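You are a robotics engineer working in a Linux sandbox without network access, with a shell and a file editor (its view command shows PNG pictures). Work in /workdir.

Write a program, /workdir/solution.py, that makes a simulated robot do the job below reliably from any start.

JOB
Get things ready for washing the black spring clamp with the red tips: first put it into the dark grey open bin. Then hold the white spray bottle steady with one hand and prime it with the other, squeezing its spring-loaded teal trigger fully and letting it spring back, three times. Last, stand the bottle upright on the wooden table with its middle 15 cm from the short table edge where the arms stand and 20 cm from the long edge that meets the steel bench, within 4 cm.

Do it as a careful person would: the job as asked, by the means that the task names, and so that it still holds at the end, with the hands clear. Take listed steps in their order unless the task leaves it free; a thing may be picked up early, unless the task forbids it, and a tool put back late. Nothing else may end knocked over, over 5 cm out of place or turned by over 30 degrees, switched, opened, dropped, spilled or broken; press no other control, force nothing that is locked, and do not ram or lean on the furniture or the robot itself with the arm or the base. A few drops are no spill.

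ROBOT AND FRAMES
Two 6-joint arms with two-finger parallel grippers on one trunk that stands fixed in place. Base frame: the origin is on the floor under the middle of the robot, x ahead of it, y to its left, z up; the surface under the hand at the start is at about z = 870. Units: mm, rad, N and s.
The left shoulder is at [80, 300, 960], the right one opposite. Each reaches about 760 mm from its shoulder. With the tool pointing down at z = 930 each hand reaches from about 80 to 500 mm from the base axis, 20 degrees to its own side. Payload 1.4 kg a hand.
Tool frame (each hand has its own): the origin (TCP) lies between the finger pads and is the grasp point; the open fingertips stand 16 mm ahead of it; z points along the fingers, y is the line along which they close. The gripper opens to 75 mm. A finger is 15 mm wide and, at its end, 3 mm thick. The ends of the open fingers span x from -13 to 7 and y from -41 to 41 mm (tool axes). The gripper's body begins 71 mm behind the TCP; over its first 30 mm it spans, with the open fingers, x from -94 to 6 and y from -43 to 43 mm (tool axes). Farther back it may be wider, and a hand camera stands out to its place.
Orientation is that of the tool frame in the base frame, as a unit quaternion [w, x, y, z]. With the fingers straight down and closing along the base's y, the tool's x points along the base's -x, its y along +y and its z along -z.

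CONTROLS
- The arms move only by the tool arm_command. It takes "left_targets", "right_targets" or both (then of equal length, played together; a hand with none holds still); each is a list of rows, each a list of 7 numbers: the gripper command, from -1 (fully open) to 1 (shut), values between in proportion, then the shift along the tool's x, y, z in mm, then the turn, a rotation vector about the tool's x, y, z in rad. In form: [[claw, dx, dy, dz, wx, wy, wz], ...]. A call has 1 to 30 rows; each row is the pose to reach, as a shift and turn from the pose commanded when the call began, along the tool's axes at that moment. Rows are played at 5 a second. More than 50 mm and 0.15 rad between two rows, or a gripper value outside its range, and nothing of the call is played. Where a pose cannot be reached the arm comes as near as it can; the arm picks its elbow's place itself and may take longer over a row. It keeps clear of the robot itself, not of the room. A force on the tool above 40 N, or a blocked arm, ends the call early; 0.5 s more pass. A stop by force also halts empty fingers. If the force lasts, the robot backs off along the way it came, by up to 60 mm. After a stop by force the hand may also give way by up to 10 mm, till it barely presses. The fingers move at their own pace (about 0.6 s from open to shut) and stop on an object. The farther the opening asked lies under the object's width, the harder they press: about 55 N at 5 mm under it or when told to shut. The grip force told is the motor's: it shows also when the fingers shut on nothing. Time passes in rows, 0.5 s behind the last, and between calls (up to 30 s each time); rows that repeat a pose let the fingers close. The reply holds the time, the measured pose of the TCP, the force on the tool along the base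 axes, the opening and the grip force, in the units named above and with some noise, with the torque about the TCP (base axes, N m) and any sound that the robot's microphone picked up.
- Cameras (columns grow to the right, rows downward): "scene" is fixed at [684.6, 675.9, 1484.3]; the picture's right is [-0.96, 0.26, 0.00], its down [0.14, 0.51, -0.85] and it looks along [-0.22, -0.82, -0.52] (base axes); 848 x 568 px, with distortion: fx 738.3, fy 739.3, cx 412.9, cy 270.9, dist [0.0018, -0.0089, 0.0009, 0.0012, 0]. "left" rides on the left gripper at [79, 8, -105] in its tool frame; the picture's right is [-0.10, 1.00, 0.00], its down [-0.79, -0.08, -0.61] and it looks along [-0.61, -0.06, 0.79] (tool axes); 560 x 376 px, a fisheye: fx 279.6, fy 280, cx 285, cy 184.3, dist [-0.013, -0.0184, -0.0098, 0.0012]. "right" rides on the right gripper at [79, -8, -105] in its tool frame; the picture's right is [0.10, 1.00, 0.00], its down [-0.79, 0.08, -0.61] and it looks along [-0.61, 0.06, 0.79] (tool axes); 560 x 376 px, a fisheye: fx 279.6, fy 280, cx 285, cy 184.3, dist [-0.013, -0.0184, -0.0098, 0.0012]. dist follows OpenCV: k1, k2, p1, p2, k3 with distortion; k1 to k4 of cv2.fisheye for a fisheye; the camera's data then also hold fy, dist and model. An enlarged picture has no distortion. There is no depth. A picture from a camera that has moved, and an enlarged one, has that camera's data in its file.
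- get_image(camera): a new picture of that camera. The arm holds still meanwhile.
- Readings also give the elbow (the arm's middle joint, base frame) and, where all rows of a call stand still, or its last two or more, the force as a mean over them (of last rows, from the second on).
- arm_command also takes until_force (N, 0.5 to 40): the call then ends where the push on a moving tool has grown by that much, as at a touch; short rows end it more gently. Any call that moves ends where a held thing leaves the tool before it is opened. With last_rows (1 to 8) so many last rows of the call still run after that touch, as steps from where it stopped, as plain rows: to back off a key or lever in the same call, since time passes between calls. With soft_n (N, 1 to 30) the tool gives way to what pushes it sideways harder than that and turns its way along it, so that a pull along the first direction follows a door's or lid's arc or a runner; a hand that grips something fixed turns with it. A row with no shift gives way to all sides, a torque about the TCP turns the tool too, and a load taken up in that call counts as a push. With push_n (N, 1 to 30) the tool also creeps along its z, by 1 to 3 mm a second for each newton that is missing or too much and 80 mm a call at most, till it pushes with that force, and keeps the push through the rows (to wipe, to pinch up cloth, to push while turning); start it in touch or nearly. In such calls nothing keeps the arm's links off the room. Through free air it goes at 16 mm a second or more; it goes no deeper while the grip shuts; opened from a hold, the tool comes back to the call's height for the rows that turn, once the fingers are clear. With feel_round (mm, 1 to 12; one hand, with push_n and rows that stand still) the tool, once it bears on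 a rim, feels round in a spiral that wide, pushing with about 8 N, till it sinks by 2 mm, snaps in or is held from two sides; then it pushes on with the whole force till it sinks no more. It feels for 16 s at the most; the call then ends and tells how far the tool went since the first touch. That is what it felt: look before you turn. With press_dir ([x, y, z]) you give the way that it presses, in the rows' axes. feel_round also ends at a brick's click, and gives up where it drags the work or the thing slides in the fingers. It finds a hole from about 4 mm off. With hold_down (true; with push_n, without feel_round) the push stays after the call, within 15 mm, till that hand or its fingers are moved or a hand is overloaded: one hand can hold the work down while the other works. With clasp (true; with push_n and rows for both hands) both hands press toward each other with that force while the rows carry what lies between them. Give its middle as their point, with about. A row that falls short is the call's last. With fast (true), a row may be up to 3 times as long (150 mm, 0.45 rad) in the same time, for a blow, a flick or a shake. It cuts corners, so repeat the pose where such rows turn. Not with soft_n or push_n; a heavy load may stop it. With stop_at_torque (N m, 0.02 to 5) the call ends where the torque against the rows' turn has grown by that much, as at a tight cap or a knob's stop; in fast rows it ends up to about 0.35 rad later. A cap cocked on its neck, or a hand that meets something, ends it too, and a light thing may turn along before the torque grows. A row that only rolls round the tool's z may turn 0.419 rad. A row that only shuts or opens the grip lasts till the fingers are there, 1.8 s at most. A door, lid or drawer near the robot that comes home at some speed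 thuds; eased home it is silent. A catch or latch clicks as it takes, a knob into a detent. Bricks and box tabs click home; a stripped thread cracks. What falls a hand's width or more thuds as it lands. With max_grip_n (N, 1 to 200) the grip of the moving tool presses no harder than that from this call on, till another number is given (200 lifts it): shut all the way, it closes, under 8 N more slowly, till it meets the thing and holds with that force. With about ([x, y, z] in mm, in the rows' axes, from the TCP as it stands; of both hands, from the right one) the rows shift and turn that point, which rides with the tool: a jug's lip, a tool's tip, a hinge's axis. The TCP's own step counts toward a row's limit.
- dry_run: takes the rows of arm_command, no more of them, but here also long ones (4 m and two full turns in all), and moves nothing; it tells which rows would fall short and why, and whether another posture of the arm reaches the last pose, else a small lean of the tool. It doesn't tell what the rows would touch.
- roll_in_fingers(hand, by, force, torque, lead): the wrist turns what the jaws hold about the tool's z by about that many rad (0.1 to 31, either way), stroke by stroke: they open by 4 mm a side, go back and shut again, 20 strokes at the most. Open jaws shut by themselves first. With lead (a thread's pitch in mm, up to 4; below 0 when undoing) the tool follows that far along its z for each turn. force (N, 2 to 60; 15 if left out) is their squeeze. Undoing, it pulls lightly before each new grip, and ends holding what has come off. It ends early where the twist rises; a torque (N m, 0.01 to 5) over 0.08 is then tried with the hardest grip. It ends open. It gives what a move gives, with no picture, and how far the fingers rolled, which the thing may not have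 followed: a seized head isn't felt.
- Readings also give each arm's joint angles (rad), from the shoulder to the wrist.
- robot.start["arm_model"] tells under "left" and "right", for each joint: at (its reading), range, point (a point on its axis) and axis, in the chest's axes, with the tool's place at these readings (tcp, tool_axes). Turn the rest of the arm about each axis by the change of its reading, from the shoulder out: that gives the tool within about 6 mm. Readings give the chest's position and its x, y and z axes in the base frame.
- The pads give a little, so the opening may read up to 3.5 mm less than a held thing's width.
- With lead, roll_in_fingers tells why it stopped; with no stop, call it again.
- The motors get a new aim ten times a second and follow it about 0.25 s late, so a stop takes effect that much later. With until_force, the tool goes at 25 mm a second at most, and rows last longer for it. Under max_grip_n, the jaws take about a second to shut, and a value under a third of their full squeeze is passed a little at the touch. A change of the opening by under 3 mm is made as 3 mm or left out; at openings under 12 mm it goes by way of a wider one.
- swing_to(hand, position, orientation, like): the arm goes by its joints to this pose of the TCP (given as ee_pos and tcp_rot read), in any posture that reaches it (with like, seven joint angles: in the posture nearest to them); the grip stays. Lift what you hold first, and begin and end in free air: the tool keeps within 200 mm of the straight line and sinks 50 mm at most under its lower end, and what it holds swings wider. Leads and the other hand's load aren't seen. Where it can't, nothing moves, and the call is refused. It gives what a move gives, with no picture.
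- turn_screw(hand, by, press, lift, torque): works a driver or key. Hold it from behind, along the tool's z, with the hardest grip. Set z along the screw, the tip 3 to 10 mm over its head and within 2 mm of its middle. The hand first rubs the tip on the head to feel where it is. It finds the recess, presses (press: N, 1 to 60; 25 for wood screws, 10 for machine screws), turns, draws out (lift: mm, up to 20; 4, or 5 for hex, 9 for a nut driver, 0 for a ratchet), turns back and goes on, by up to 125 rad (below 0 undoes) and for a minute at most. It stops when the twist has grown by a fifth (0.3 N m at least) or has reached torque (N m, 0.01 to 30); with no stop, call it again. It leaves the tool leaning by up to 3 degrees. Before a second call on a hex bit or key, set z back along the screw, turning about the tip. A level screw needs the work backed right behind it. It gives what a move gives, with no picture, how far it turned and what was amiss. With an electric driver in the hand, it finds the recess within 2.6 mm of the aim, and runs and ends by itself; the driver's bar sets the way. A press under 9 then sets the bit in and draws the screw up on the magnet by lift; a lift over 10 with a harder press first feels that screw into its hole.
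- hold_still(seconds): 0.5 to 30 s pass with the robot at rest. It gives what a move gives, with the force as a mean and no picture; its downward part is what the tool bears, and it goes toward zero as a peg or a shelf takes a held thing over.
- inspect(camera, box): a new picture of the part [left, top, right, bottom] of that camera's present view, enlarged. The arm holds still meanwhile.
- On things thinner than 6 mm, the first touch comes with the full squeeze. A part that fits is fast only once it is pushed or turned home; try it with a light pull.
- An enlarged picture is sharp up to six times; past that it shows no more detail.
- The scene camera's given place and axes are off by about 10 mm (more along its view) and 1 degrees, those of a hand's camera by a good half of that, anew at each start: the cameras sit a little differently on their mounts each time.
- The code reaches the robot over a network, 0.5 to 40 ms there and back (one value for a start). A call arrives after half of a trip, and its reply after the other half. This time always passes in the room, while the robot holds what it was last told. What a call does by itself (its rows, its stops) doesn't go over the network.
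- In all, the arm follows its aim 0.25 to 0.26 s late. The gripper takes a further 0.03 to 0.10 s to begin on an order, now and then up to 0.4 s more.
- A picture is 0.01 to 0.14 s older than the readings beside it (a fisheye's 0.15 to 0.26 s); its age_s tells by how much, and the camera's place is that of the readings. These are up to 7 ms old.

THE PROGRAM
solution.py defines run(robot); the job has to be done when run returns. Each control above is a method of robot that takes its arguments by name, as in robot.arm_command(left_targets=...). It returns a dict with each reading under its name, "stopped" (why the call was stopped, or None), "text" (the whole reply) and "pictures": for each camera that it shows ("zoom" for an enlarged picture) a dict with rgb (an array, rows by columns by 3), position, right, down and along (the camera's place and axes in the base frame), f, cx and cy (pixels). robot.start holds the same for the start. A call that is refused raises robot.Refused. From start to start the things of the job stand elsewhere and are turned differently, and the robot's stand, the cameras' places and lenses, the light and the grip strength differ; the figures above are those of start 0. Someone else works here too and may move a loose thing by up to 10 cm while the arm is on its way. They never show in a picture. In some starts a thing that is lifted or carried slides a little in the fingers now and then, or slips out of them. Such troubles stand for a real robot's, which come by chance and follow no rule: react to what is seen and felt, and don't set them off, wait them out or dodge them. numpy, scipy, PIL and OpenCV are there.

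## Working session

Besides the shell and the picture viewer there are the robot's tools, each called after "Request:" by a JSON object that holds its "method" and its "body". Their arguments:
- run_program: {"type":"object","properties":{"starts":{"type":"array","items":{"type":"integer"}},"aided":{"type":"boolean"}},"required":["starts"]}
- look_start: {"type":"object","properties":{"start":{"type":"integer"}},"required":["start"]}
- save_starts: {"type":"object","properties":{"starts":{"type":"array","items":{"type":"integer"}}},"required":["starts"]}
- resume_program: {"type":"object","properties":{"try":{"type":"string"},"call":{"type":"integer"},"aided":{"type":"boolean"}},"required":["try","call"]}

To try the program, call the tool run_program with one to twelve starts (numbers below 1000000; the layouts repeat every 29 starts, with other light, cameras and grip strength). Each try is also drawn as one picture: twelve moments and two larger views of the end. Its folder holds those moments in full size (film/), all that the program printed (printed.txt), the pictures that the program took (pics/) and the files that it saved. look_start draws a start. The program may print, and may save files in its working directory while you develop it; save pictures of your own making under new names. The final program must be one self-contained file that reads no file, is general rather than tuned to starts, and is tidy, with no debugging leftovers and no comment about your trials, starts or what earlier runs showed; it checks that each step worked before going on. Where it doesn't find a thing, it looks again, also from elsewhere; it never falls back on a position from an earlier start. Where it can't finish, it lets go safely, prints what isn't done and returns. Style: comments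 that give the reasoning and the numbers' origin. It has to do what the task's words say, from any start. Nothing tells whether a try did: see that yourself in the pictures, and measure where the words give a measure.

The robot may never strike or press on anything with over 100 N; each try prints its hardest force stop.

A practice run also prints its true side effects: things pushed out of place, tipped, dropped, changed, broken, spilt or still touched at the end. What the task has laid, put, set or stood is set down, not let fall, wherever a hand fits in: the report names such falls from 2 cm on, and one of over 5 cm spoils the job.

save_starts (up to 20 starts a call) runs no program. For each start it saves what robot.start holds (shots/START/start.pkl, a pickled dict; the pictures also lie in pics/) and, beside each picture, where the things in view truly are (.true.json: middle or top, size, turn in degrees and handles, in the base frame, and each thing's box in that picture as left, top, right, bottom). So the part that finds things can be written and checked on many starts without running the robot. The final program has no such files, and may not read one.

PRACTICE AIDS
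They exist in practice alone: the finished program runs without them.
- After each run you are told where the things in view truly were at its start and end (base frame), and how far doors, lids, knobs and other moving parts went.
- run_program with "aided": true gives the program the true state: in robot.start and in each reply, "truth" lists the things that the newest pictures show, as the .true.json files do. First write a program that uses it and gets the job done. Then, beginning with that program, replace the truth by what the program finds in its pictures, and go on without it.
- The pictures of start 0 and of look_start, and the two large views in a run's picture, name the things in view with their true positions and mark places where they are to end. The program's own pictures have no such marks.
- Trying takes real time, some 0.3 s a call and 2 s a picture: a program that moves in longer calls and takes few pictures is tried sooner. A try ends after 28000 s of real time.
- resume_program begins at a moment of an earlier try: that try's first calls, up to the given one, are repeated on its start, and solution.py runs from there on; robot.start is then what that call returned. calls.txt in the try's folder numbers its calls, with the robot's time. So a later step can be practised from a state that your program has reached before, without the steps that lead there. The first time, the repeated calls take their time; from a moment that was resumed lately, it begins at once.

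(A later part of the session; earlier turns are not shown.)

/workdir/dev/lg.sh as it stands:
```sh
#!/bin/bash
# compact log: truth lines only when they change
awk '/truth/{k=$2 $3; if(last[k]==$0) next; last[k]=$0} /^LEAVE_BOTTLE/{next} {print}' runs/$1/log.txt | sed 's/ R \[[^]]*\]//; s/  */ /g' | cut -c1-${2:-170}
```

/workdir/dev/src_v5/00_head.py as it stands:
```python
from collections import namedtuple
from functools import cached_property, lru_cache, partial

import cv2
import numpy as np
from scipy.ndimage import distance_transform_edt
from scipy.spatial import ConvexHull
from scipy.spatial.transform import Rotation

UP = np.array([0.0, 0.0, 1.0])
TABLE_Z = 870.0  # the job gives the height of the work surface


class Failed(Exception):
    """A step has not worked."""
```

```bash
cd /workdir; dev/lg.sh 047_start140 200 | tail -n +120; cat dev/strokes.py; for s in 136 142; do echo == $s; grep -n -i "click" runs/047_start$s/log.txt | head; dev/lg.sh 047_start$s 200 | grep -A40 "squeeze" | head -50; done
```

```text
 r #79 grip [ 0 10] w 24.1 gf 11.4 shift [ 0.8 -0.3 -2.3] [-0.1 -0. 0.1]
 r #80 grip [ 0 200] w 23.8 gf 56.7 shift [ 0. 0. -0.1] [0.1 0.1 0.1]
 spot 3 [536 -213 870|-174 0 0] 0
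CARRY_BOTTLE
 STOPPED stopped in row 13 (right hand): the held thing left the tool; the commanded pose is now the measured one
>>> Trouble: stopped in row 13 (right hand): the held thing left the tool; the commanded pose is now the measured one.
RECOVER
 r #82 grip [75.] w 74.5 gf 0.1 shift [0. 0. 0.] [0. 0. 0.]
 r #83 move 91 [531 -123 1242|98 83 95] miss [-0.8 -0.5 1.5] [-0. -0.4 0.1] F [5. 2. 3.] w 74.5
 look 32 scene None tu 89/201 bl 98/80 bl 100/97 bi 94/257 bo 97/376 
 NEW bottle [658 -82 870|-179 -0 -0]
 l #85 move 5 [411 300 1026|-180 15 -180] miss [ 1.1 -0. -4.4] [-0. 0.4 0.1] F [-1. -1. 0.] w 58.0
 r #86 move 305 [411 -300 1028|-180 15 -179] miss [ 0.7 0.8 -2.4] [-0.1 0.3 -0.1] F [-1. -0. 0.] w 74.5
 look 33 scene None tu 87/201 bl 97/79 bl 100/97 bi 93/268 bo 96/376 
PRIME_BOTTLE
 l #88 move 3 [410 300 1029|-180 15 -180] miss [ 0.1 0.6 -1.3] [ 0. -0.2 0. ] F [ 4. -1. 1.] w 58.0
 head 2 [651 -83 1121|-179 68 180] [-0. 0.39 0. ]
 r #89 move 295 [568 -83 1160|179 69 179] miss [-0.9 0.6 5.1] [ 0.8 -0.6 -0.1] F [-1. -1. 0.] w 74.5
 look 34 right bottle tu? 0/17 bo 70/165 err [ 4.2 -3.3 -14.8] [-3. 4. 0.9] [655 -82 870|-179 -0 -0]
 head 2 [649 -82 1121|-179 70 180] [0. 0.36 0.02]
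 r #91 move 54 [610 -84 1131|-178 69 -180] miss [-1.5 -0.4 -3.8] [-0.1 0.5 -0.2] F [-6. -3. -3.] w 74.5
 look 35 right bottle tu 90/40 bo 67/207 err [ 3.5 -4.2 -16.4] [-1.8 3.9 0.2] [656 -85 870|-179 -0 -0]
 head 2 [650 -86 1121|-179 70 180] [-0. 0.35 0. ]
 r #93 move 39 [648 -86 1121|-179 70 180] miss [-1.6 -0. -0.1] [ 0. 0.1 -0.2] F [-7. -2. -4.] w 74.5
 look 36 right bottle tu? 20/15 bo 65/201 err [ 4.2 -3.9 -17.4] [-2. 4.6 0.2] [655 -85 870|-180 -0 -0]
 r #95 grip [ 0 10] w 24.4 gf 11.4 shift [ 1.4 0. -3.7] [-0.4 0.7 0.4]
 r #96 grip [ 0 200] w 23.8 gf 58.2 shift [-0.2 1.9 0.5] [0.8 0. 0.3]
 spot 3 [544 -211 870|-168 0 0] 0
CARRY_BOTTLE
 r #97 hop 161 [550 -209 1115|-167 67 179] w 23.8
 r #98 grip [30.] w 30.0 gf 0.2 shift [ 1.7 -0.5 2.9] [ 0.1 -0.8 -0.4]
 r #99 grip [75.] w 74.5 gf 0.1 shift [ 1.6 -0.6 -4.4] [-0.4 0.5 0.1]
 r #100 move 91 [471 -229 1149|-166 68 -179] miss [-0.8 -0.3 1.6] [-0.1 -0. 0.1] F [ 2. 1. -0.] w 74.5
 look 37 right bottle tu 96/112 bl 98/56 bi 91/57 bo 87/201 err [ 4.9 -5.6 -14.7] [-0.6 4. 0.6] [554 -214 870|-166 -0 -0]
 NEW bottle [554 -214 870|-166 -0 -0]
 head 0 [548 -216 1122|-166 61 180] [0. 0.5 0. ]
 r #102 move 10 [473 -234 1163|-165 61 -179] miss [ 1.6 0.3 -2.2] [-0.4 0.4 0. ] F [-3. 1. -4.] w 74.5
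 look 38 right bottle tu 97/112 bl 96/55 bl? 80/15 bi 94/82 bo 87/185 err [ 0.5 -5.5 -13.3] [-0.5 3.9 0.6] [553 -214 870|-167 -0 -0]
 head 0 [546 -215 1122|-167 61 180] [0. 0.5 0. ]
 r #104 move 49 [511 -223 1139|-167 61 180] miss [-1.1 0.3 -2. ] [0.1 0.5 0.1] F [-3. -2. -3.] w 74.5
 look 39 right bottle tu 99/113 bl 98/54 bi 96/82 bo 86/202 err [ 0. -7.6 -14.3] [-0.6 4. 0.1] [551 -214 870|-167 0 -0]
 head 0 [544 -215 1122|-167 61 180] [0. 0.5 0. ]
 r #106 move 40 [546 -215 1122|-167 61 -180] miss [0.9 0.5 0. ] [ 0.1 -0. -0.2] F [-3. -1. -2.] w 74.5
 look 40 right bottle tu 97/112 bl 96/53 bi 95/77 bo 86/216 err [ -0.7 -7.4 -14.8] [-0.8 3.7 0.2] [550 -214 870|-167 0 -0]
 r #108 grip [ 0 10] w 24.1 gf 11.7 shift [-0.1 0.4 -0.2] [ 0.3 0.1 -0.1]
 r #109 grip [ 0 200] w 23.8 gf 57.1 shift [0. 0.1 0. ] [ 0.1 0. -0.1]
 squeeze 1 [534 -213 1070|-77 73 0] [-0.3]
 l #111 move 409 [495 -95 1115|-64 67 15] miss [ 3.6 -2.4 -6. ] [0.1 0.7 0.2] F [0. 0. 2.] w 58.0
 l #112 grip [75.] w 75.0 gf 0.1 shift [ 0. -0.1 -0.5] [ 0.1 0.1 -0. ]
 look 41 left bottle bo? 1/124 err [-12.2 -9.5 -8.4] [ 3. -1.3 -0.8] [550 -214 870|-167 0 -0]
 look 42 scene bottle tu 90/201 bl 98/80 bl 100/97 bi 98/285 bo 98/130 [552 -209 870|-167 -0 0]
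 squeeze 1 [537 -209 1070|-77 73 -0] [-0.3]
 l #115 move 95 [526 -153 1048|-77 73 -1] miss [ 2.5 0. -4.4] [0.2 0.2 0.5] F [-3. 2. 1.] w 75.0
 look 43 left bottle bo 72/196 err [-5.4 -7.3 4. ] [ 0.5 -2.6 3. ] [552 -208 870|-167 -0 0]
 squeeze 1 [537 -208 1070|-77 73 -0] [-0.3]
 l #117 move 27 [531 -179 1057|-77 73 -0] miss [ 0.8 1. -3.9] [0. 0.1 0. ] F [-4. 4. 1.] w 75.0
 look 44 left bottle bo 72/166 err [-4.9 -7.6 3.4] [ 0.3 -2.5 3. ] [552 -208 870|-167 -0 0]
 squeeze 1 [536 -207 1070|-77 73 -0] [-0.3]
 l #119 move 31 [538 -207 1069|-77 73 0] miss [ 1.7 0.4 -1.3] [-0. -0. 0.2] F [-7. 5. -0.] w 75.0
 TEXT heard: click {'heard': 'click'}
 l #120 grip [ 0 45] w 47.9 gf 38.7 shift [ 4.6 0.5 -1. ] [ 0.2 -1.1 1.2]
 l #121 grip [75.] w 74.8 gf 0.0 shift [-5.9 -3.6 -0.5] [ 0.1 0.5 -1.4]
 l #122 move 4 [538 -207 1068|-79 73 -1] miss [ 1.1 1.6 -1.6] [ 0.1 0.5 -0.1] F [-4. 2. 1.] w 74.8
 TEXT heard: click {'heard': 'click'}
 l #123 grip [ 0 45] w 48.2 gf 38.6 shift [ 6.1 2.3 -0.5] [ 0. -0.5 1.5]
 l #124 grip [75.] w 75.0 gf 0.0 shift [-6.3 -2.8 0.7] [-0.1 0. -1.6]
 TEXT heard: click {'heard': 'click'}
 l #125 grip [ 0 45] w 48.7 gf 38.8 shift [ 6.3 2.3 -1. ] [ 0.1 -0.6 1.6]
 l #126 grip [75.] w 74.8 gf 0.1 shift [-6.6 -2.7 0.6] [ 0. 0.4 -1.4]
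 l #127 grip [75.] w 74.8 gf 0.0 shift [ 0. 0. -0.1] [ 0. -0.1 -0.1]
 l #128 move 91 [520 -125 1038|-78 73 0] miss [ 0.2 -1.4 -3.1] [ 0.1 0.3 -0.3] F [ 5. -3. -2.] w 74.8
STAND_BOTTLE
 l #130 move 445 [409 303 1031|180 15 179] miss [-1.5 2.8 0.9] [ 0.5 -0.1 0. ] F [-0. -0. 1.] w 74.8
 last 0 [592 -152 870|180 0 0] 0
CARRY_BOTTLE
 r #131 hop 77 [592 -154 1123|180 61 180] w 23.8
 r #132 grip [30.] w 30.0 gf 0.1 shift [ 1.3 0.6 -3.3] [-0.2 0.3 -0.1]
 r #133 grip [75.] w 75.0 gf 0.2 shift [1.9 0.6 2.3] [ 0.3 -0.6 -0.1]
 r #134 move 92 [516 -154 1167|179 62 179] miss [-0.4 -0.9 2.1] [ 0.3 -0.6 0. ] F [ 3. -1. 1.] w 75.0
 look 45 right bottle tu 91/93 bi? 33/6 bo 89/175 err [ -1.1 -9. -13.8] [-1.6 3.8 0.2] [593 -157 870|-180 0 -0]
 r #136 move 229 [409 -302 1029|180 15 -180] miss [-1.1 -1.4 -1.1] [-0.2 0.2 -0.2] F [-1. 2. 1.] w 75.0
 look 46 scene bottle tu 91/201 bl 96/80 bl 100/97 bi 87/237 bo 93/370 [596 -152 870|-180 0 -0]
>>> Done: the clamp is in the bin, and the bottle is primed and stands in its place.
cpu 130
import re,glob,sys
for D in sorted(sum((glob.glob(f'/workdir/runs/{a}*_start*/log.txt') for a in sys.argv[1:]),[])):
    o='';c=False;z=0
    for l in open(D):
        if 'heard: click' in l: c=True
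        m=re.search(r'l #\d+ move \d+ \[\d+ -?\d+ (\d+)\|',l)
        if m: z=int(m[1])-870
        m=re.search(r'l #\d+ grip \[ *0 45\] w ([\d.]+)',l)
        if m: o+=' %.0f%s@%d'%(float(m[1]),'' if c else '(noclick)',z-198);c=False
        elif 'grip [75' in l and c: o+=' LATE';c=False
    if o: print(D.split('/')[-2][9:]+':'+o,end=' | ')
print()
== 136
110:   TEXT heard: click {'heard': 'click'}
114:   TEXT heard: click {'heard': 'click'}
118:   TEXT heard: click {'heard': 'click'}
 squeeze 1 [573 -220 1070|-47 73 0] [-0.3]
 l #69 move 441 [496 -140 1031|-45 74 3] miss [ 0.1 -1.3 -2.5] [ 0.4 0.2 -0.1] F [0. 0. 2.] w 0.0
 l #70 grip [75.] w 74.9 gf 0.1 shift [-1.3 -0.6 -0.8] [ 0. -0.2 -0.3]
 look 22 left bottle bi? 0/4 bo 61/185 err [ 19. 1.4 -17.8] [ 2.4 3.1 -3.4] [585 -211 870|-137 0 -0]
 squeeze 1 [571 -218 1070|-47 73 0] [-0.3]
 l #72 move 55 [533 -176 1051|-47 73 1] miss [ 0.5 0.9 -1.5] [ 0.2 0.1 -0.2] F [-4. 3. 1.] w 74.9
 look 23 left bottle bo 67/151 err [ 17.8 -0.3 -16.7] [ 2.4 3.6 -5.1] [585 -210 870|-141 0 -0]
 squeeze 1 [571 -217 1070|-51 73 0] [-0.3]
 l #74 move 30 [554 -195 1061|-51 73 0] miss [ 0.4 1.3 -0.2] [-0.2 0. 0.2] F [-5. 4. -0.] w 74.9
 look 24 left bottle bo 66/129 err [ 17.2 -1.4 -17.2] [ 2.8 3.6 -5.5] [585 -211 870|-141 0 -0]
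 squeeze 1 [570 -218 1070|-51 73 0] [-0.3]
 l #76 move 30 [571 -220 1071|-51 73 0] miss [ 0. -0.8 0.8] [-0.1 0.1 -0.1] F [-6. 6. 0.] w 74.9
 TEXT heard: click {'heard': 'click'}
 l #77 grip [ 0 45] w 48.6 gf 42.9 shift [ 3.9 3.4 -1.3] [ 1.1 -0.8 1.5]
 l #78 grip [75.] w 74.9 gf 0.0 shift [-5.7 -5.7 -0.3] [-0.6 0.8 -1.4]
 l #79 move 2 [571 -221 1069|-51 73 -1] miss [-0.4 -0.7 -1.3] [-0.3 0.3 -0.3] F [-2. 1. 0.] w 74.9
 TEXT heard: click {'heard': 'click'}
 l #80 grip [ 0 45] w 42.6 gf 39.1 shift [ 5.8 4.7 -4.7] [ 3. -1.6 2. ]
 l #81 grip [75.] w 74.5 gf 0.1 shift [-7. -7.1 -0.2] [-2.1 2. -2. ]
 l #82 move 7 [572 -219 1069|-51 73 1] miss [ 0.5 0.4 -1.2] [0.2 0.3 0.1] F [-2. 2. 1.] w 74.5
 TEXT heard: click {'heard': 'click'}
 l #83 grip [ 0 45] w 42.9 gf 40.6 shift [ 4.4 3.4 -3.7] [ 2.4 -1.6 1.2]
 l #84 grip [75.] w 74.9 gf 0.1 shift [-6. -5.7 0. ] [-1.6 1.6 -2. ]
 l #85 grip [75.] w 74.9 gf 0.0 shift [0.1 0. 0.1] [-0.1 0.1 0.1]
 l #86 move 87 [519 -155 1038|-48 74 4] miss [ 1. -0.4 -1.7] [0.4 0.2 0.1] F [ 2. -4. -1.] w 74.9
STAND_BOTTLE
 l #88 move 440 [414 301 1029|-180 15 179] miss [-0.7 0.6 -1.5] [-0. 0.4 0.6] F [-3. -0. -2.] w 74.9
 last 0 [652 -243 870|179 0 0] 0
CARRY_BOTTLE
 r #89 hop 79 [658 -244 1118|-178 60 180] w 23.9
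 r #90 grip [30.] w 30.0 gf 0.1 shift [ 1.8 0. -2.1] [0. 0. 0.]
 r #91 grip [75.] w 74.5 gf 0.0 shift [ 4.2 0.2 -1.3] [ 0.1 -0.8 -0.1]
 r #92 move 90 [587 -247 1160|-178 61 179] miss [0.9 0.4 1.3] [ 0.3 -0.4 0.2] F [ 5. -0. 3.] w 74.5
 look 25 right bottle bi? 71/7 tu 99/132 bl 97/31 bo 92/230 err [ 2.7 -3.2 -8.8] [ 0.7 1.3 -1.2] [660 -241 870|-179 0 -0]
 NEW bottle [660 -241 870|-179 0 -0]
 r #94 move 229 [410 -300 1031|-180 15 180] miss [-0.4 0.1 1.1] [0.1 0. 0.4] F [4. 0. 2.] w 74.5
 look 26 scene bottle bl 100/33 bl 100/52 bo? 14/14 [660 -241 870|-179 0 -0]
 r #96 move 117 [349 -250 1117|-174 33 180] miss [-0.8 -0.3 1.8] [ 0.2 -0.6 -0. ] F [2. 0. 2.] w 74.5
 look 27 right bottle bi 98/230 tu 88/42 bl 100/50 bl 100/57 bo 87/243 err [-3.6 -3.5 -4.7] [-0. 0.9 -1.7] [663 -241 870|-179 0 -0]
 r #98 move 124 [410 -300 1028|-180 15 180] miss [-0.1 -0.2 -1.9] [0. 0.5 0. ] F [-3. 0. -2.] w 74.5
>>> Done: the clamp is in the bin, and the bottle is primed and stands in its place.
cpu 44
== 142
107:   TEXT heard: click {'heard': 'click'}
111:   TEXT heard: click {'heard': 'click'}
117:   TEXT heard: click {'heard': 'click'}
 squeeze 1 [577 -136 1070|-83 73 0] [-0.3]
 l #61 move 361 [562 -23 1029|-85 73 -2] miss [-1.2 -0.8 -5.6] [ 0.1 0.6 -0.5] F [-1. 0. 1.] w 0.0
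 l #62 grip [75.] w 75.0 gf 0.0 shift [-0.3 0.3 -0.6] [ 0.1 -0. 0.2]
 look 22 left bottle bi? 0/16 bo 79/205 err [-10.5 -14. 13.8] [-2.6 -2.1 -2.8] [592 -137 870|-175 0 -0]
 squeeze 1 [577 -134 1070|-85 73 0] [-0.3]
 l #64 move 62 [573 -77 1054|-85 73 0] miss [ 1. -0.1 1.6] [0.1 0. 0.2] F [-5. 1. 1.] w 75.0
 look 23 left bottle bo 74/179 err [-12.7 -17.5 14.6] [-1.9 -1.9 -3. ] [592 -138 870|-177 0 -0]
 squeeze 1 [577 -135 1070|-87 73 0] [-0.3]
 l #66 move 28 [576 -105 1062|-87 73 -0] miss [0.3 1. 0.9] [-0. 0.1 0.2] F [-6. 3. 0.] w 75.0
 look 24 left bottle bo 67/151 err [-15. -18.5 14.5] [-1.4 -1.9 -3.5] [592 -139 870|-176 0 -0]
 squeeze 1 [577 -136 1070|-86 73 0] [-0.3]
 l #68 move 30 [578 -136 1070|-86 73 0] miss [ 1. 0.1 -0.1] [-0.1 0. 0. ] F [-3. 2. 1.] w 75.0
 TEXT heard: click {'heard': 'click'}
 l #69 grip [ 0 45] w 42.8 gf 36.2 shift [ 6.9 2. -5.3] [ 0.6 -2.7 1.8]
 l #70 grip [75.] w 75.0 gf 0.0 shift [-8. -4.1 0.9] [-0.3 2. -2.1]
 l #71 move 4 [577 -138 1069|-85 72 2] miss [-0.1 -0.2 -0.4] [ 0.2 -0.4 0.1] F [ 2. -1. -1.] w 75.0
 TEXT heard: click {'heard': 'click'}
 l #72 grip [ 0 45] w 42.8 gf 34.5 shift [ 8.3 2.6 -4.5] [-0. -2.5 2.4]
 l #73 grip [75.] w 75.0 gf 0.1 shift [-8.2 -3.1 0.7] [-0.3 2.9 -2.5]
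 l #74 move 4 [578 -135 1067|-87 73 -0] miss [ 1. 1.2 -3.2] [-0.1 0.2 0.2] F [ 5. -2. -2.] w 75.0
 l #75 move 1 [578 -135 1067|-88 73 -1] miss [ 0.3 0.6 -2.9] [ 0.3 0.4 -0.1] F [ 0. 1. -2.] w 75.0
 l #76 move 7 [577 -134 1074|-85 73 2] miss [-0.1 0.1 4.6] [-0.2 -0.5 0.1] F [ 6. -3. -1.] w 75.0
 TEXT heard: click {'heard': 'click'}
 l #77 grip [ 0 45] w 50.6 gf 41.2 shift [6.4 2.2 0.2] [-0. -0.9 1.7]
 l #78 grip [75.] w 74.5 gf 0.0 shift [-5.6 -1.9 1.7] [-0.2 0.7 -1.5]
 l #79 grip [75.] w 74.5 gf 0.1 shift [0. 0. 0.1] [0.1 0. 0.1]
 l #80 move 91 [575 -48 1048|-84 72 2] miss [ 0.6 0. -0.9] [-0.3 0.1 0.1] F [ 6. -1. -2.] w 74.5
STAND_BOTTLE
 l #82 move 399 [410 303 1032|-180 16 180] miss [-2.4 2. 1.7] [0. 0. 0.2] F [ 0. -1. -0.] w 74.5
 last 0 [596 -214 870|-180 0 0] 0
CARRY_BOTTLE
 r #83 hop 76 [603 -213 1125|-176 61 -180] w 23.9
 r #84 grip [30.] w 29.8 gf 0.1 shift [1.2 0.3 1.6] [ 0.1 -0.5 0.1]
 r #85 grip [75.] w 75.0 gf 0.1 shift [ 5. 1. -3.3] [ 0. -0.3 0. ]
 r #86 move 92 [531 -218 1170|-176 62 180] miss [0.2 0.1 3.9] [ 0.1 -0.7 -0.1] F [4. 0. 3.] w 75.0
 look 25 right bottle bi 96/61 tu 93/67 bl 95/41 bo 95/198 err [ -3.9 -12.9 -0.8] [ 3.3 0.2 -0.5] [599 -215 870|-177 0 -0]
 r #88 move 205 [408 -301 1027|-180 14 -180] miss [-2.2 -0.2 -2.8] [-0.1 1. 0. ] F [-3. 1. -2.] w 75.0
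 look 26 scene bottle tu 99/93 bl 100/81 bo 90/272 cl 57/35 [604 -215 870|-177 0 -0]
 NEW clamp [700 -406 870|-108 -0 0]
>>> Done: the clamp is in the bin, and the bottle is primed and stands in its place.
cpu 46
```

```bash
cd /workdir; cat dev/src/00_head.py dev/src/40_arm.py dev/src/42_hand.py; cat dev/x_debug.py
```

```text
from collections import namedtuple
from contextlib import suppress
from functools import cached_property, lru_cache, partial
from itertools import product

import cv2
import numpy as np
from scipy.ndimage import distance_transform_edt
from scipy.spatial import ConvexHull
from scipy.spatial.transform import Rotation

UP = np.array([0.0, 0.0, 1.0])
TABLE_Z = 870.0  # the job gives the height of the work surface


class Failed(Exception):
    """A step has not worked."""



# ---------------------------------------------------------------- moving an arm
# From the readings: friction stops a joint this far short of its command, the arm's own weight leaves the
# shoulder a little low, and a load bends each joint like a spring of this stiffness (N mm per rad).
JOINT_LAG = np.radians([0.25, 0.75, 0.35, 0.4, 0.35, 0.35])
JOINT_SAG = np.radians([0.0, 0.15, 0.0, 0.0, 0.0, 0.0])
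STIFFNESS = 1000 * np.array([80.0, 80.0, 85.0, 12.5, 12.0, 20.0])
MOST_ROWS = 30


class Arm:
    """One arm, in terms of its own readings. Rows are relative to the commanded pose, which no reply
    tells, so that is tracked here, as joint angles (aim)."""

    def __init__(self, robot, side):
        self.robot, self.side, self.kin = robot, side, Kinematics(robot.start, side)
        self.claw = -1.0
        self.weight = 0.0  # N, of what hangs in the jaws
        self.note(robot.start)
        self.aim = self.q.copy()
        self.doubt = 0.5  # the share of a joint's next miss that is put down to an error in aim

    def note(self, reply):
        w, x, y, z = reply[self.side + "_tcp_rot"]
        self.read = pose(Rotation.from_quat([x, y, z, w]).as_matrix(), reply[self.side + "_ee_pos"])
        self.q = self.kin.solve(self.read)[0]  # steadier than the joints' own readings
        self.width, self.clicked = reply[self.side + "_width"], "click" in str(reply.get("heard"))

    def send(self, aims, **options):
        """Play joint commands, one per row. Gives the last reply."""
        for first in range(0, len(aims), MOST_ROWS):
            part = aims[first:first + MOST_ROWS]
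            steps = inverse(self.kin.forward(self.aim)) @ self.kin.forward(part)
            rows = np.c_[np.full(len(part), self.claw), steps[:, :3, 3], rotvec(steps[:, :3, :3])]
            try:
                reply = self.robot.arm_command(**{self.side + "_targets": rows.tolist()}, **options)
            except self.robot.Refused as refusal:
                raise Failed(f"a move was refused: {refusal}")
            self.note(reply)
            self.aim = part[-1].copy()
            if reply["stopped"] or "out of reach" in reply["text"]:
                # The robot has taken its command back to about where the tool is.
                self.aim, self.doubt = self.q.copy(), 0.8
            if reply["stopped"]:
                raise Failed(reply["stopped"])
        return reply

    def sag(self, q, weight):
        """Batch: how far the joints give under a weight at the fingers."""
        heights = self.kin.forward(q[..., None, :] + 1e-3 * np.eye(7, 6))[..., 2, 3]
        levers = (heights[..., :6] - heights[..., 6:]) / 1e-3
        return JOINT_SAG - np.asarray(weight)[..., None] * levers / STIFFNESS

    def aims_for(self, wanted, weight):
        """The commands that take the joints from where they are through the wanted angles, leading each by
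        its lag and its sag."""
        wanted = np.vstack([self.q, wanted])
        aims = wanted - self.sag(wanted, weight)
        leads = [np.clip(self.aim - aims[0], -JOINT_LAG, JOINT_LAG)]
        for change in np.diff(wanted, axis=0):
            leads.append(np.clip(leads[-1] + 8 * change, -JOINT_LAG, JOINT_LAG))
        aims += leads
        # What else lies between command and joint fades out on the way. A joint that has no way to go
        # keeps its command, and so stays where it is.
        fading = 1 - np.linspace(0, 1, len(wanted))[:, None] * (np.ptp(wanted, axis=0) > 1e-4)
        return (aims + (self.aim - aims[0]) * fading)[1:]

    def follow(self, path, pace, free=True):
        """Go along a dense joint path at up to pace mm a row, easing in and out. free: it ends in free air."""
        path = np.vstack([self.q, path])
        poses = self.kin.forward(path)
        moves = inverse(poses[:-1]) @ poses[1:]
        # 300 mm a radian keeps the turn per row under the limit of 0.15 rad at any pace used here. It goes for
        # the joints too: near full stretch they turn far for a short way.
        turns = np.c_[np.linalg.norm(rotvec(moves[:, :3, :3]), axis=1), abs(np.diff(path, axis=0))]
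        lengths = np.maximum(np.linalg.norm(moves[:, :3, 3], axis=1), 300 * turns.max(1))
        along = np.r_[0, np.cumsum(lengths + 1e-6)]
        time = np.linspace(0, 1, int(1.4 * along[-1] / pace) + 4)[1:]
        at = along[-1] * (0.2 * time + 0.8 * ease(time))
        aims = self.aims_for(np.column_stack([np.interp(at, along, joint) for joint in path.T]), self.weight)
        self.send(np.vstack([aims, aims[-1], aims[-1]]))
        if free:
            if gap(self.read, poses[-1])[0] > 15:  # more than friction accounts for: it may still be on its way
                self.send(np.tile(self.aim, (6, 1)))
            self.aim += self.doubt * (self.q - path[-1]) * (np.ptp(path, axis=0) > 1e-4)
            self.doubt = max(0.25, 0.6 * self.doubt)

    def nudge(self, target, tolerance):
        """One correction toward a pose close by, with as few joints as will do, since each joint
        that moves adds its own stick-slip. False if none is needed."""
        def miss(q):
            moves = inverse(target) @ self.kin.forward(q)
            # 100 mm a radian: about what a turn does to the ends of the hand.
            return np.concatenate([moves[..., :3, 3], 100 * rotvec(moves[..., :3, :3])], -1)

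        error = miss(self.q)
        if np.linalg.norm(error) < tolerance:
            return False
        J = (miss(self.q + 1e-3 * np.eye(6)) - error).T / 1e-3
        best = None
        for joints in np.indices([2] * 6).reshape(6, -1).T:
            A = J * joints
            step = -np.linalg.solve(A.T @ A + 15 ** 2 * np.eye(6), A.T @ error)
            # Stick-slip leaves a joint about 0.15 degrees from where it was sent.
            cost = np.sum((error + A @ step) ** 2) + np.sum((A * np.radians(0.15)) ** 2)
            if best is None or cost < best[0]:
                best = cost, step
        step = best[1]
        if not np.any(abs(step) > 1e-4):
            return False
        self.follow([self.q + step], pace=8)
        return True

    def grip(self, opening, force=None):
        """Set the opening (mm); with a force (N), the jaws stop on what they meet and hold with it."""
        self.claw = 1 - 2 * opening / FULL_OPENING
        # Under a force limit the jaws take about a second.
        return self.send(np.tile(self.aim, (7 if force else 3, 1)), max_grip_n=force or 200)


class Hand(Arm):
    """An arm and its camera, in terms of where the fingers truly are. That differs from the readings by
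    some millimetres and degrees, which are measured with each picture. Most of it comes from the arm's big
    joints, so it is kept as a shift of the wrist and a turn about it, in the turntable's axes."""

    def __init__(self, robot, side):
        super().__init__(robot, side)
        picture = robot.start["pictures"][side]
        told = inverse(self.read) @ camera_pose(picture)
        mount, found = true_mount(picture, told)
        self.mount = mount if found > 0.6 else told
        self.error = np.zeros(6)
        self.load = None  # the shape that it carries through the air, and that shape's pose in the tool frame

    def seen_at(self, T):
        """Take note of the tool's true pose."""
        error = apply(T, WRIST_IN_TOOL) - apply(self.read, WRIST_IN_TOOL), rotvec(T[:3, :3] @ self.read[:3, :3].T)
        self.error = np.ravel(error @ turn(2, self.q[0]))

    def corrected(self, T, sign=1):
        """Batch: true tool poses from read ones, or with sign -1 the other way."""
        wrist = apply(T, WRIST_IN_TOOL)
        axes = turn(2, np.arctan2(wrist[..., 1] - self.kin.root[1], wrist[..., 0] - self.kin.root[0]))
        R = axes @ from_rotvec(sign * self.error[3:]) @ np.swapaxes(axes, -1, -2) @ T[..., :3, :3]
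        return pose(R, wrist + axes @ (sign * self.error[:3]) - R @ WRIST_IN_TOOL)

    @property
    def T(self):
        return self.corrected(self.read)

    def poses(self, q):
        return self.corrected(self.kin.forward(q))

    def solve(self, T):
        return self.kin.solve(self.corrected(T, -1))

    def joints(self, T):
        q, room = self.solve(T)
        if np.min(room) < 0:
            raise Failed(f"the {self.side} arm cannot reach that far")
        return q

    def raised(self, q, height):
        """Batch: the joints with the tool lifted by the shoulder alone. That is always within reach and
        leaves the other joints at rest, so it is the most exact move that this arm has."""
        lever = np.linalg.norm(self.kin.forward(q)[..., :2, 3] - self.kin.root[:2], axis=-1) - SHOULDER_AHEAD
        return q - np.asarray(height / lever)[..., None] * np.eye(6)[1]

    def above(self, T, height):
        return self.poses(self.raised(self.joints(T), height))

    def swing(self, q, pace=20.0):
        """Go straight in joint space."""
        self.follow(np.linspace(self.q, q, 20)[1:], pace)

    def glide(self, T, pace=12.0):
        """Go in a straight line."""
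        self.follow(self.joints(blend(self.T, T, np.linspace(0, 1, 20)[1:])), pace)

    def lower(self, T):
        """From above a pose, line up the other joints while still in free air, then come down by the shoulder.
        Gives how far above the pose the hand has stayed."""
        q = self.joints(T)
        self.settle(self.poses(np.r_[q[0], self.q[1], q[2:]]))
        q = np.r_[self.q[0], q[1], self.q[2:]]
        self.follow(np.linspace(self.q, self.raised(q, T[2, 3] - self.poses(q)[2, 3]), 20)[1:], 8, free=False)
        for _ in range(2):
            high = self.T[2, 3] - T[2, 3]
            # The shoulder already bears against its friction, so it follows any further step. That friction does
            # not leave it over 14 mm high, though: then the hand has come down on something.
            if 2.5 < high < 14:
                self.send(self.raised(self.aim, -high * np.array([0.5, 1, 1, 1])))
        return self.T[2, 3] - T[2, 3]

    def hop(self, way, weight, height):
        """Lift a heavy thing by so many mm, carry it and set it down; way gives the hand's poses for shares from
        0 to 1. The command has to run some 8 cm above the hand for that, and a call that ends so is taken for a
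        blocked arm. So it is all one call: 7 rows to take the weight, 14 on the way, 8 to give it back, 1 at rest."""
        rows = np.arange(MOST_ROWS + 1)
        borne = ease(rows / 7) - ease((rows - 21) / 8)
        path = self.joints(way(ease((rows - 7) / 14)))
        self.send(self.aims_for(self.raised(path, height * borne)[1:], weight * borne))

    def settle(self, T, tolerance=3.0):
        """Take out what the joints' friction has left of the way to a pose."""
        for _ in range(3):
            if not self.nudge(self.corrected(T, -1), tolerance):
                break

    def parts(self, margin, with_camera=True):
        """The hand and its load as (shape, pose in the tool frame)."""
        shape = hand_shape(round(self.width), margin, with_camera)
        return [(shape, np.eye(4))] + ([self.load] if self.load else [])

# ---- dev-only logging
import pickle,traceback,time as _time
from PIL import Image as _Im
_log=open('log.txt','w');_n=[0];_last=[None]
def L(*a): _log.write(' '.join(map(str,a))+'\n');_log.flush()
def _f(T): return '[%.0f %.0f %.0f|%s]'%(*T[:3,3],' '.join('%.0f'%v for v in np.degrees(Rotation.from_matrix(T[:3,:3]).as_euler('ZYX'))))
def _d(A,B): return '%s %s'%((B[:3,3]-A[:3,3]).round(1),np.degrees(rotvec(B[:3,:3]@A[:3,:3].T)).round(1))
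def _overlay(W,view,tag):
    sc=1.5 if view.rgb.shape[1]<700 else 1
    im=cv2.resize(view.picture['rgb'],None,fx=sc,fy=sc,interpolation=cv2.INTER_CUBIC).copy()
    for n in W.things():
        X,N,C=W.contour(view,n)
        if not len(X): continue
        o,h,px=view.edges(X,N,C,4);uv=view.project(X)[0]
        for p,g in zip(uv,(h>0)&(abs(o)<np.maximum(1.5*px,2))): cv2.circle(im,tuple(((p+.5)*sc*8-4).astype(int)),7,(0,255,0) if g else (255,0,255),-1,cv2.LINE_AA,3)
    if sc>1: im=im[::-1,::-1].copy()
    _n[0]+=1;cv2.putText(im,'%d %s'%(_n[0],tag),(5,22),0,.8,(255,255,0),2);_Im.fromarray(im).save('ov%02d.jpg'%_n[0],quality=85);return _n[0]
def _wrap(cls,name,after=None,before=None):
    f=getattr(cls,name)
    def g(self,*a,**k):
        b=before(self,*a,**k) if before else None
        r=f(self,*a,**k)
        if after: after(self,r,b,*a,**k)
        return r
    setattr(cls,name,g)
_fit=World.fit
def _fit2(self,view,*a,**k): _last[0]=(self,view);return _fit(self,view,*a,**k)
World.fit=_fit2
def _ovload(h):
    W,v=_last[0];W.bodies['clamp'].T=h.T@h.load[1];return _overlay(W,v,'load')
def _look(s,r,b,hand=None,target=None,aligned=False):
    v,sh=r;W=s.world;n=_overlay(W,v,hand.side if hand else 'scene')
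    L(' look',n,hand.side if hand else 'scene',target,' '.join('%s%s %.0f/%d'%(k[:2],'' if k in sh else '?',100*x[0],x[1]) for k in W.things() for x in [W.support(v,k)] if x[1]),('err '+_d(hand.read,hand.T)) if hand else '',_f(W[target]) if target in W else '')
    for k in W.things():
        if k not in b or gap(b[k],W[k])[0]>8: L('   NEW',k,_f(W[k]))
_wrap(Sight,'look',_look,lambda s,*a,**k:{n:s.world[n] for n in s.world.things()})
_wrap(Sight,'look_at_load',lambda s,r,b,h:L(' load',_ovload(h),r if not isinstance(r,float) else round(r,2),_d(h.T@b,h.T@h.load[1]),'w',h.width,_f(h.T@h.load[1])),lambda s,h:h.load[1])
_wrap(Arm,'follow',lambda s,r,b,path,*a,**k:L('  ',s.side[0],'#%d'%_calls[0],'move %.0f'%gap(b,s.read)[0],_f(s.T),'miss',_d(s.kin.forward(np.array(path[-1])),s.read),'F',np.round(_reply[0][s.side+'_force']),'w',s.width),lambda s,*a,**k:s.read)
_wrap(Arm,'grip',lambda s,r,b,*a,**k:L('  ',s.side[0],'#%d'%_calls[0],'grip',np.round(a),'w',s.width,'gf',_reply[0][s.side+'_grip_force'],'shift',_d(b,s.read),'R',_reply[0]['right_ee_pos']),lambda s,*a,**k:s.read)
_wrap(Planner,'pinch_or_drag',lambda s,r,b,*a:L(' pinch %.0f'%r[0],_f(r[1]),r[3][:2],np.degrees(r[3][2][:3]).round()) if r.end is None else L(' drag %.0f+%.0f'%(r[0],r.drawback),_f(r[1]),_f(r.end),'along %.0f askew %.0f len %.0f drawn %.0f'%(r[3][0],np.degrees(r[3][1]),r[3][2],r[3][3][0])))
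_wrap(Planner,'release',lambda s,r,b,h,*a:L(' release %.0f fall %.0f'%(r[0],apply(r[1]@h.load[1],CLAMP.middle)[2]-TABLE_Z-11.5),_f(r[1]),r[3][:3].round(),np.degrees(r[3][3:]).round()))
_wrap(Planner,'head_grip',lambda s,r,b,*a:L(' head %.0f'%r[0],_f(r[1]),r[3].round(2)))
_wrap(Planner,'squeeze',lambda s,r,b,*a:L(' squeeze %.0f'%r[0],_f(r[1]),r[3].round(2)))
_wrap(Planner,'priming_spot',lambda s,r,b,*a:L(' spot %.0f'%r[0],_f(r[1]),round(r.choice)) if r else L(' spot here'))
_wrap(Planner,'last_spot',lambda s,r,b,*a:L(' last %.0f'%r[0],_f(r[1]),round(r.choice)))
_wrap(Hand,'hop',lambda s,r,b,T,*a:L('   r #%d hop %.0f'%(_calls[0],gap(b,s.T)[0]),_f(s.T),'w',s.width),lambda s,*a:s.T)
_jl=open('joints.txt','w')
def _jlog(s,r,b,path,*a,**k):
    P=np.vstack([b,path]);d=P[-1]-P[int(len(P)*.8)];print_=_jl.write
    _jl.write(' '.join('%.3f'%v for v in np.r_[s.side=='left',s.weight,s.T[2,3],np.degrees(np.r_[P[-1]-P[0],d,s.q-P[-1],s.aim-s.q,P[-1]])])+'\n');_jl.flush()
_wrap(Arm,'follow',_jlog,lambda s,*a,**k:s.q)
_tc=table_corner
def table_corner(w,v):
    r=_tc(w,v);L(' corner',_f(r[0]),round(r[1],2));return r
_rb=red_in_bin
def red_in_bin(w,v):
    r=_rb(w,v);L(' red',r);return r
_print=print
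def print(*a): L('>>>',*a);_print(*a)
for _m in [m for m in vars(Job) if m[0]!='_' and m not in('travel','look_at','see','clear_of_all','close_in','look_from','check_bottle','check_clamp','park','set_back','reach_for_bottle','leave_bottle','take_bottle','check_unmoved','seek','bring_down') and callable(vars(Job)[m])]:
    _wrap(Job,_m,None,lambda s,*a,_m=_m,**k:L(_m.upper()))
_calls=[0];_reply=[None]
class _Robot:
    def __init__(s,r): s._r=r
    def __getattr__(s,n):
        f=getattr(s._r,n)
        if not callable(f) or n=='Refused': return f
        def g(**k):
            r=f(**k);_calls[0]+=1
            if 'left_force' in r: _reply[0]=r
            if r.get('stopped'): L('   STOPPED',r['stopped'])
            for line in r.get('text','').splitlines():
                if 'sound' in line or 'heard' in line or 'short' in line: L('   TEXT',line[:200],{k:v for k,v in r.items() if 'click' in str(v) and k!='text'})
            for t in r.get('truth') or []:
                if t['name'] in('spring clamp','spray bottle'): L('     truth',t['name'],[v for k,v in t.items() if k in('centre','yaw','tilt')])
            return r
        return g
_run=run
def run(robot):
    try: _run(_Robot(robot))
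    except Exception: L(traceback.format_exc()[-900:]);print('EXC',traceback.format_exc()[-200:])
    L('cpu %.0f'%_time.process_time())
```

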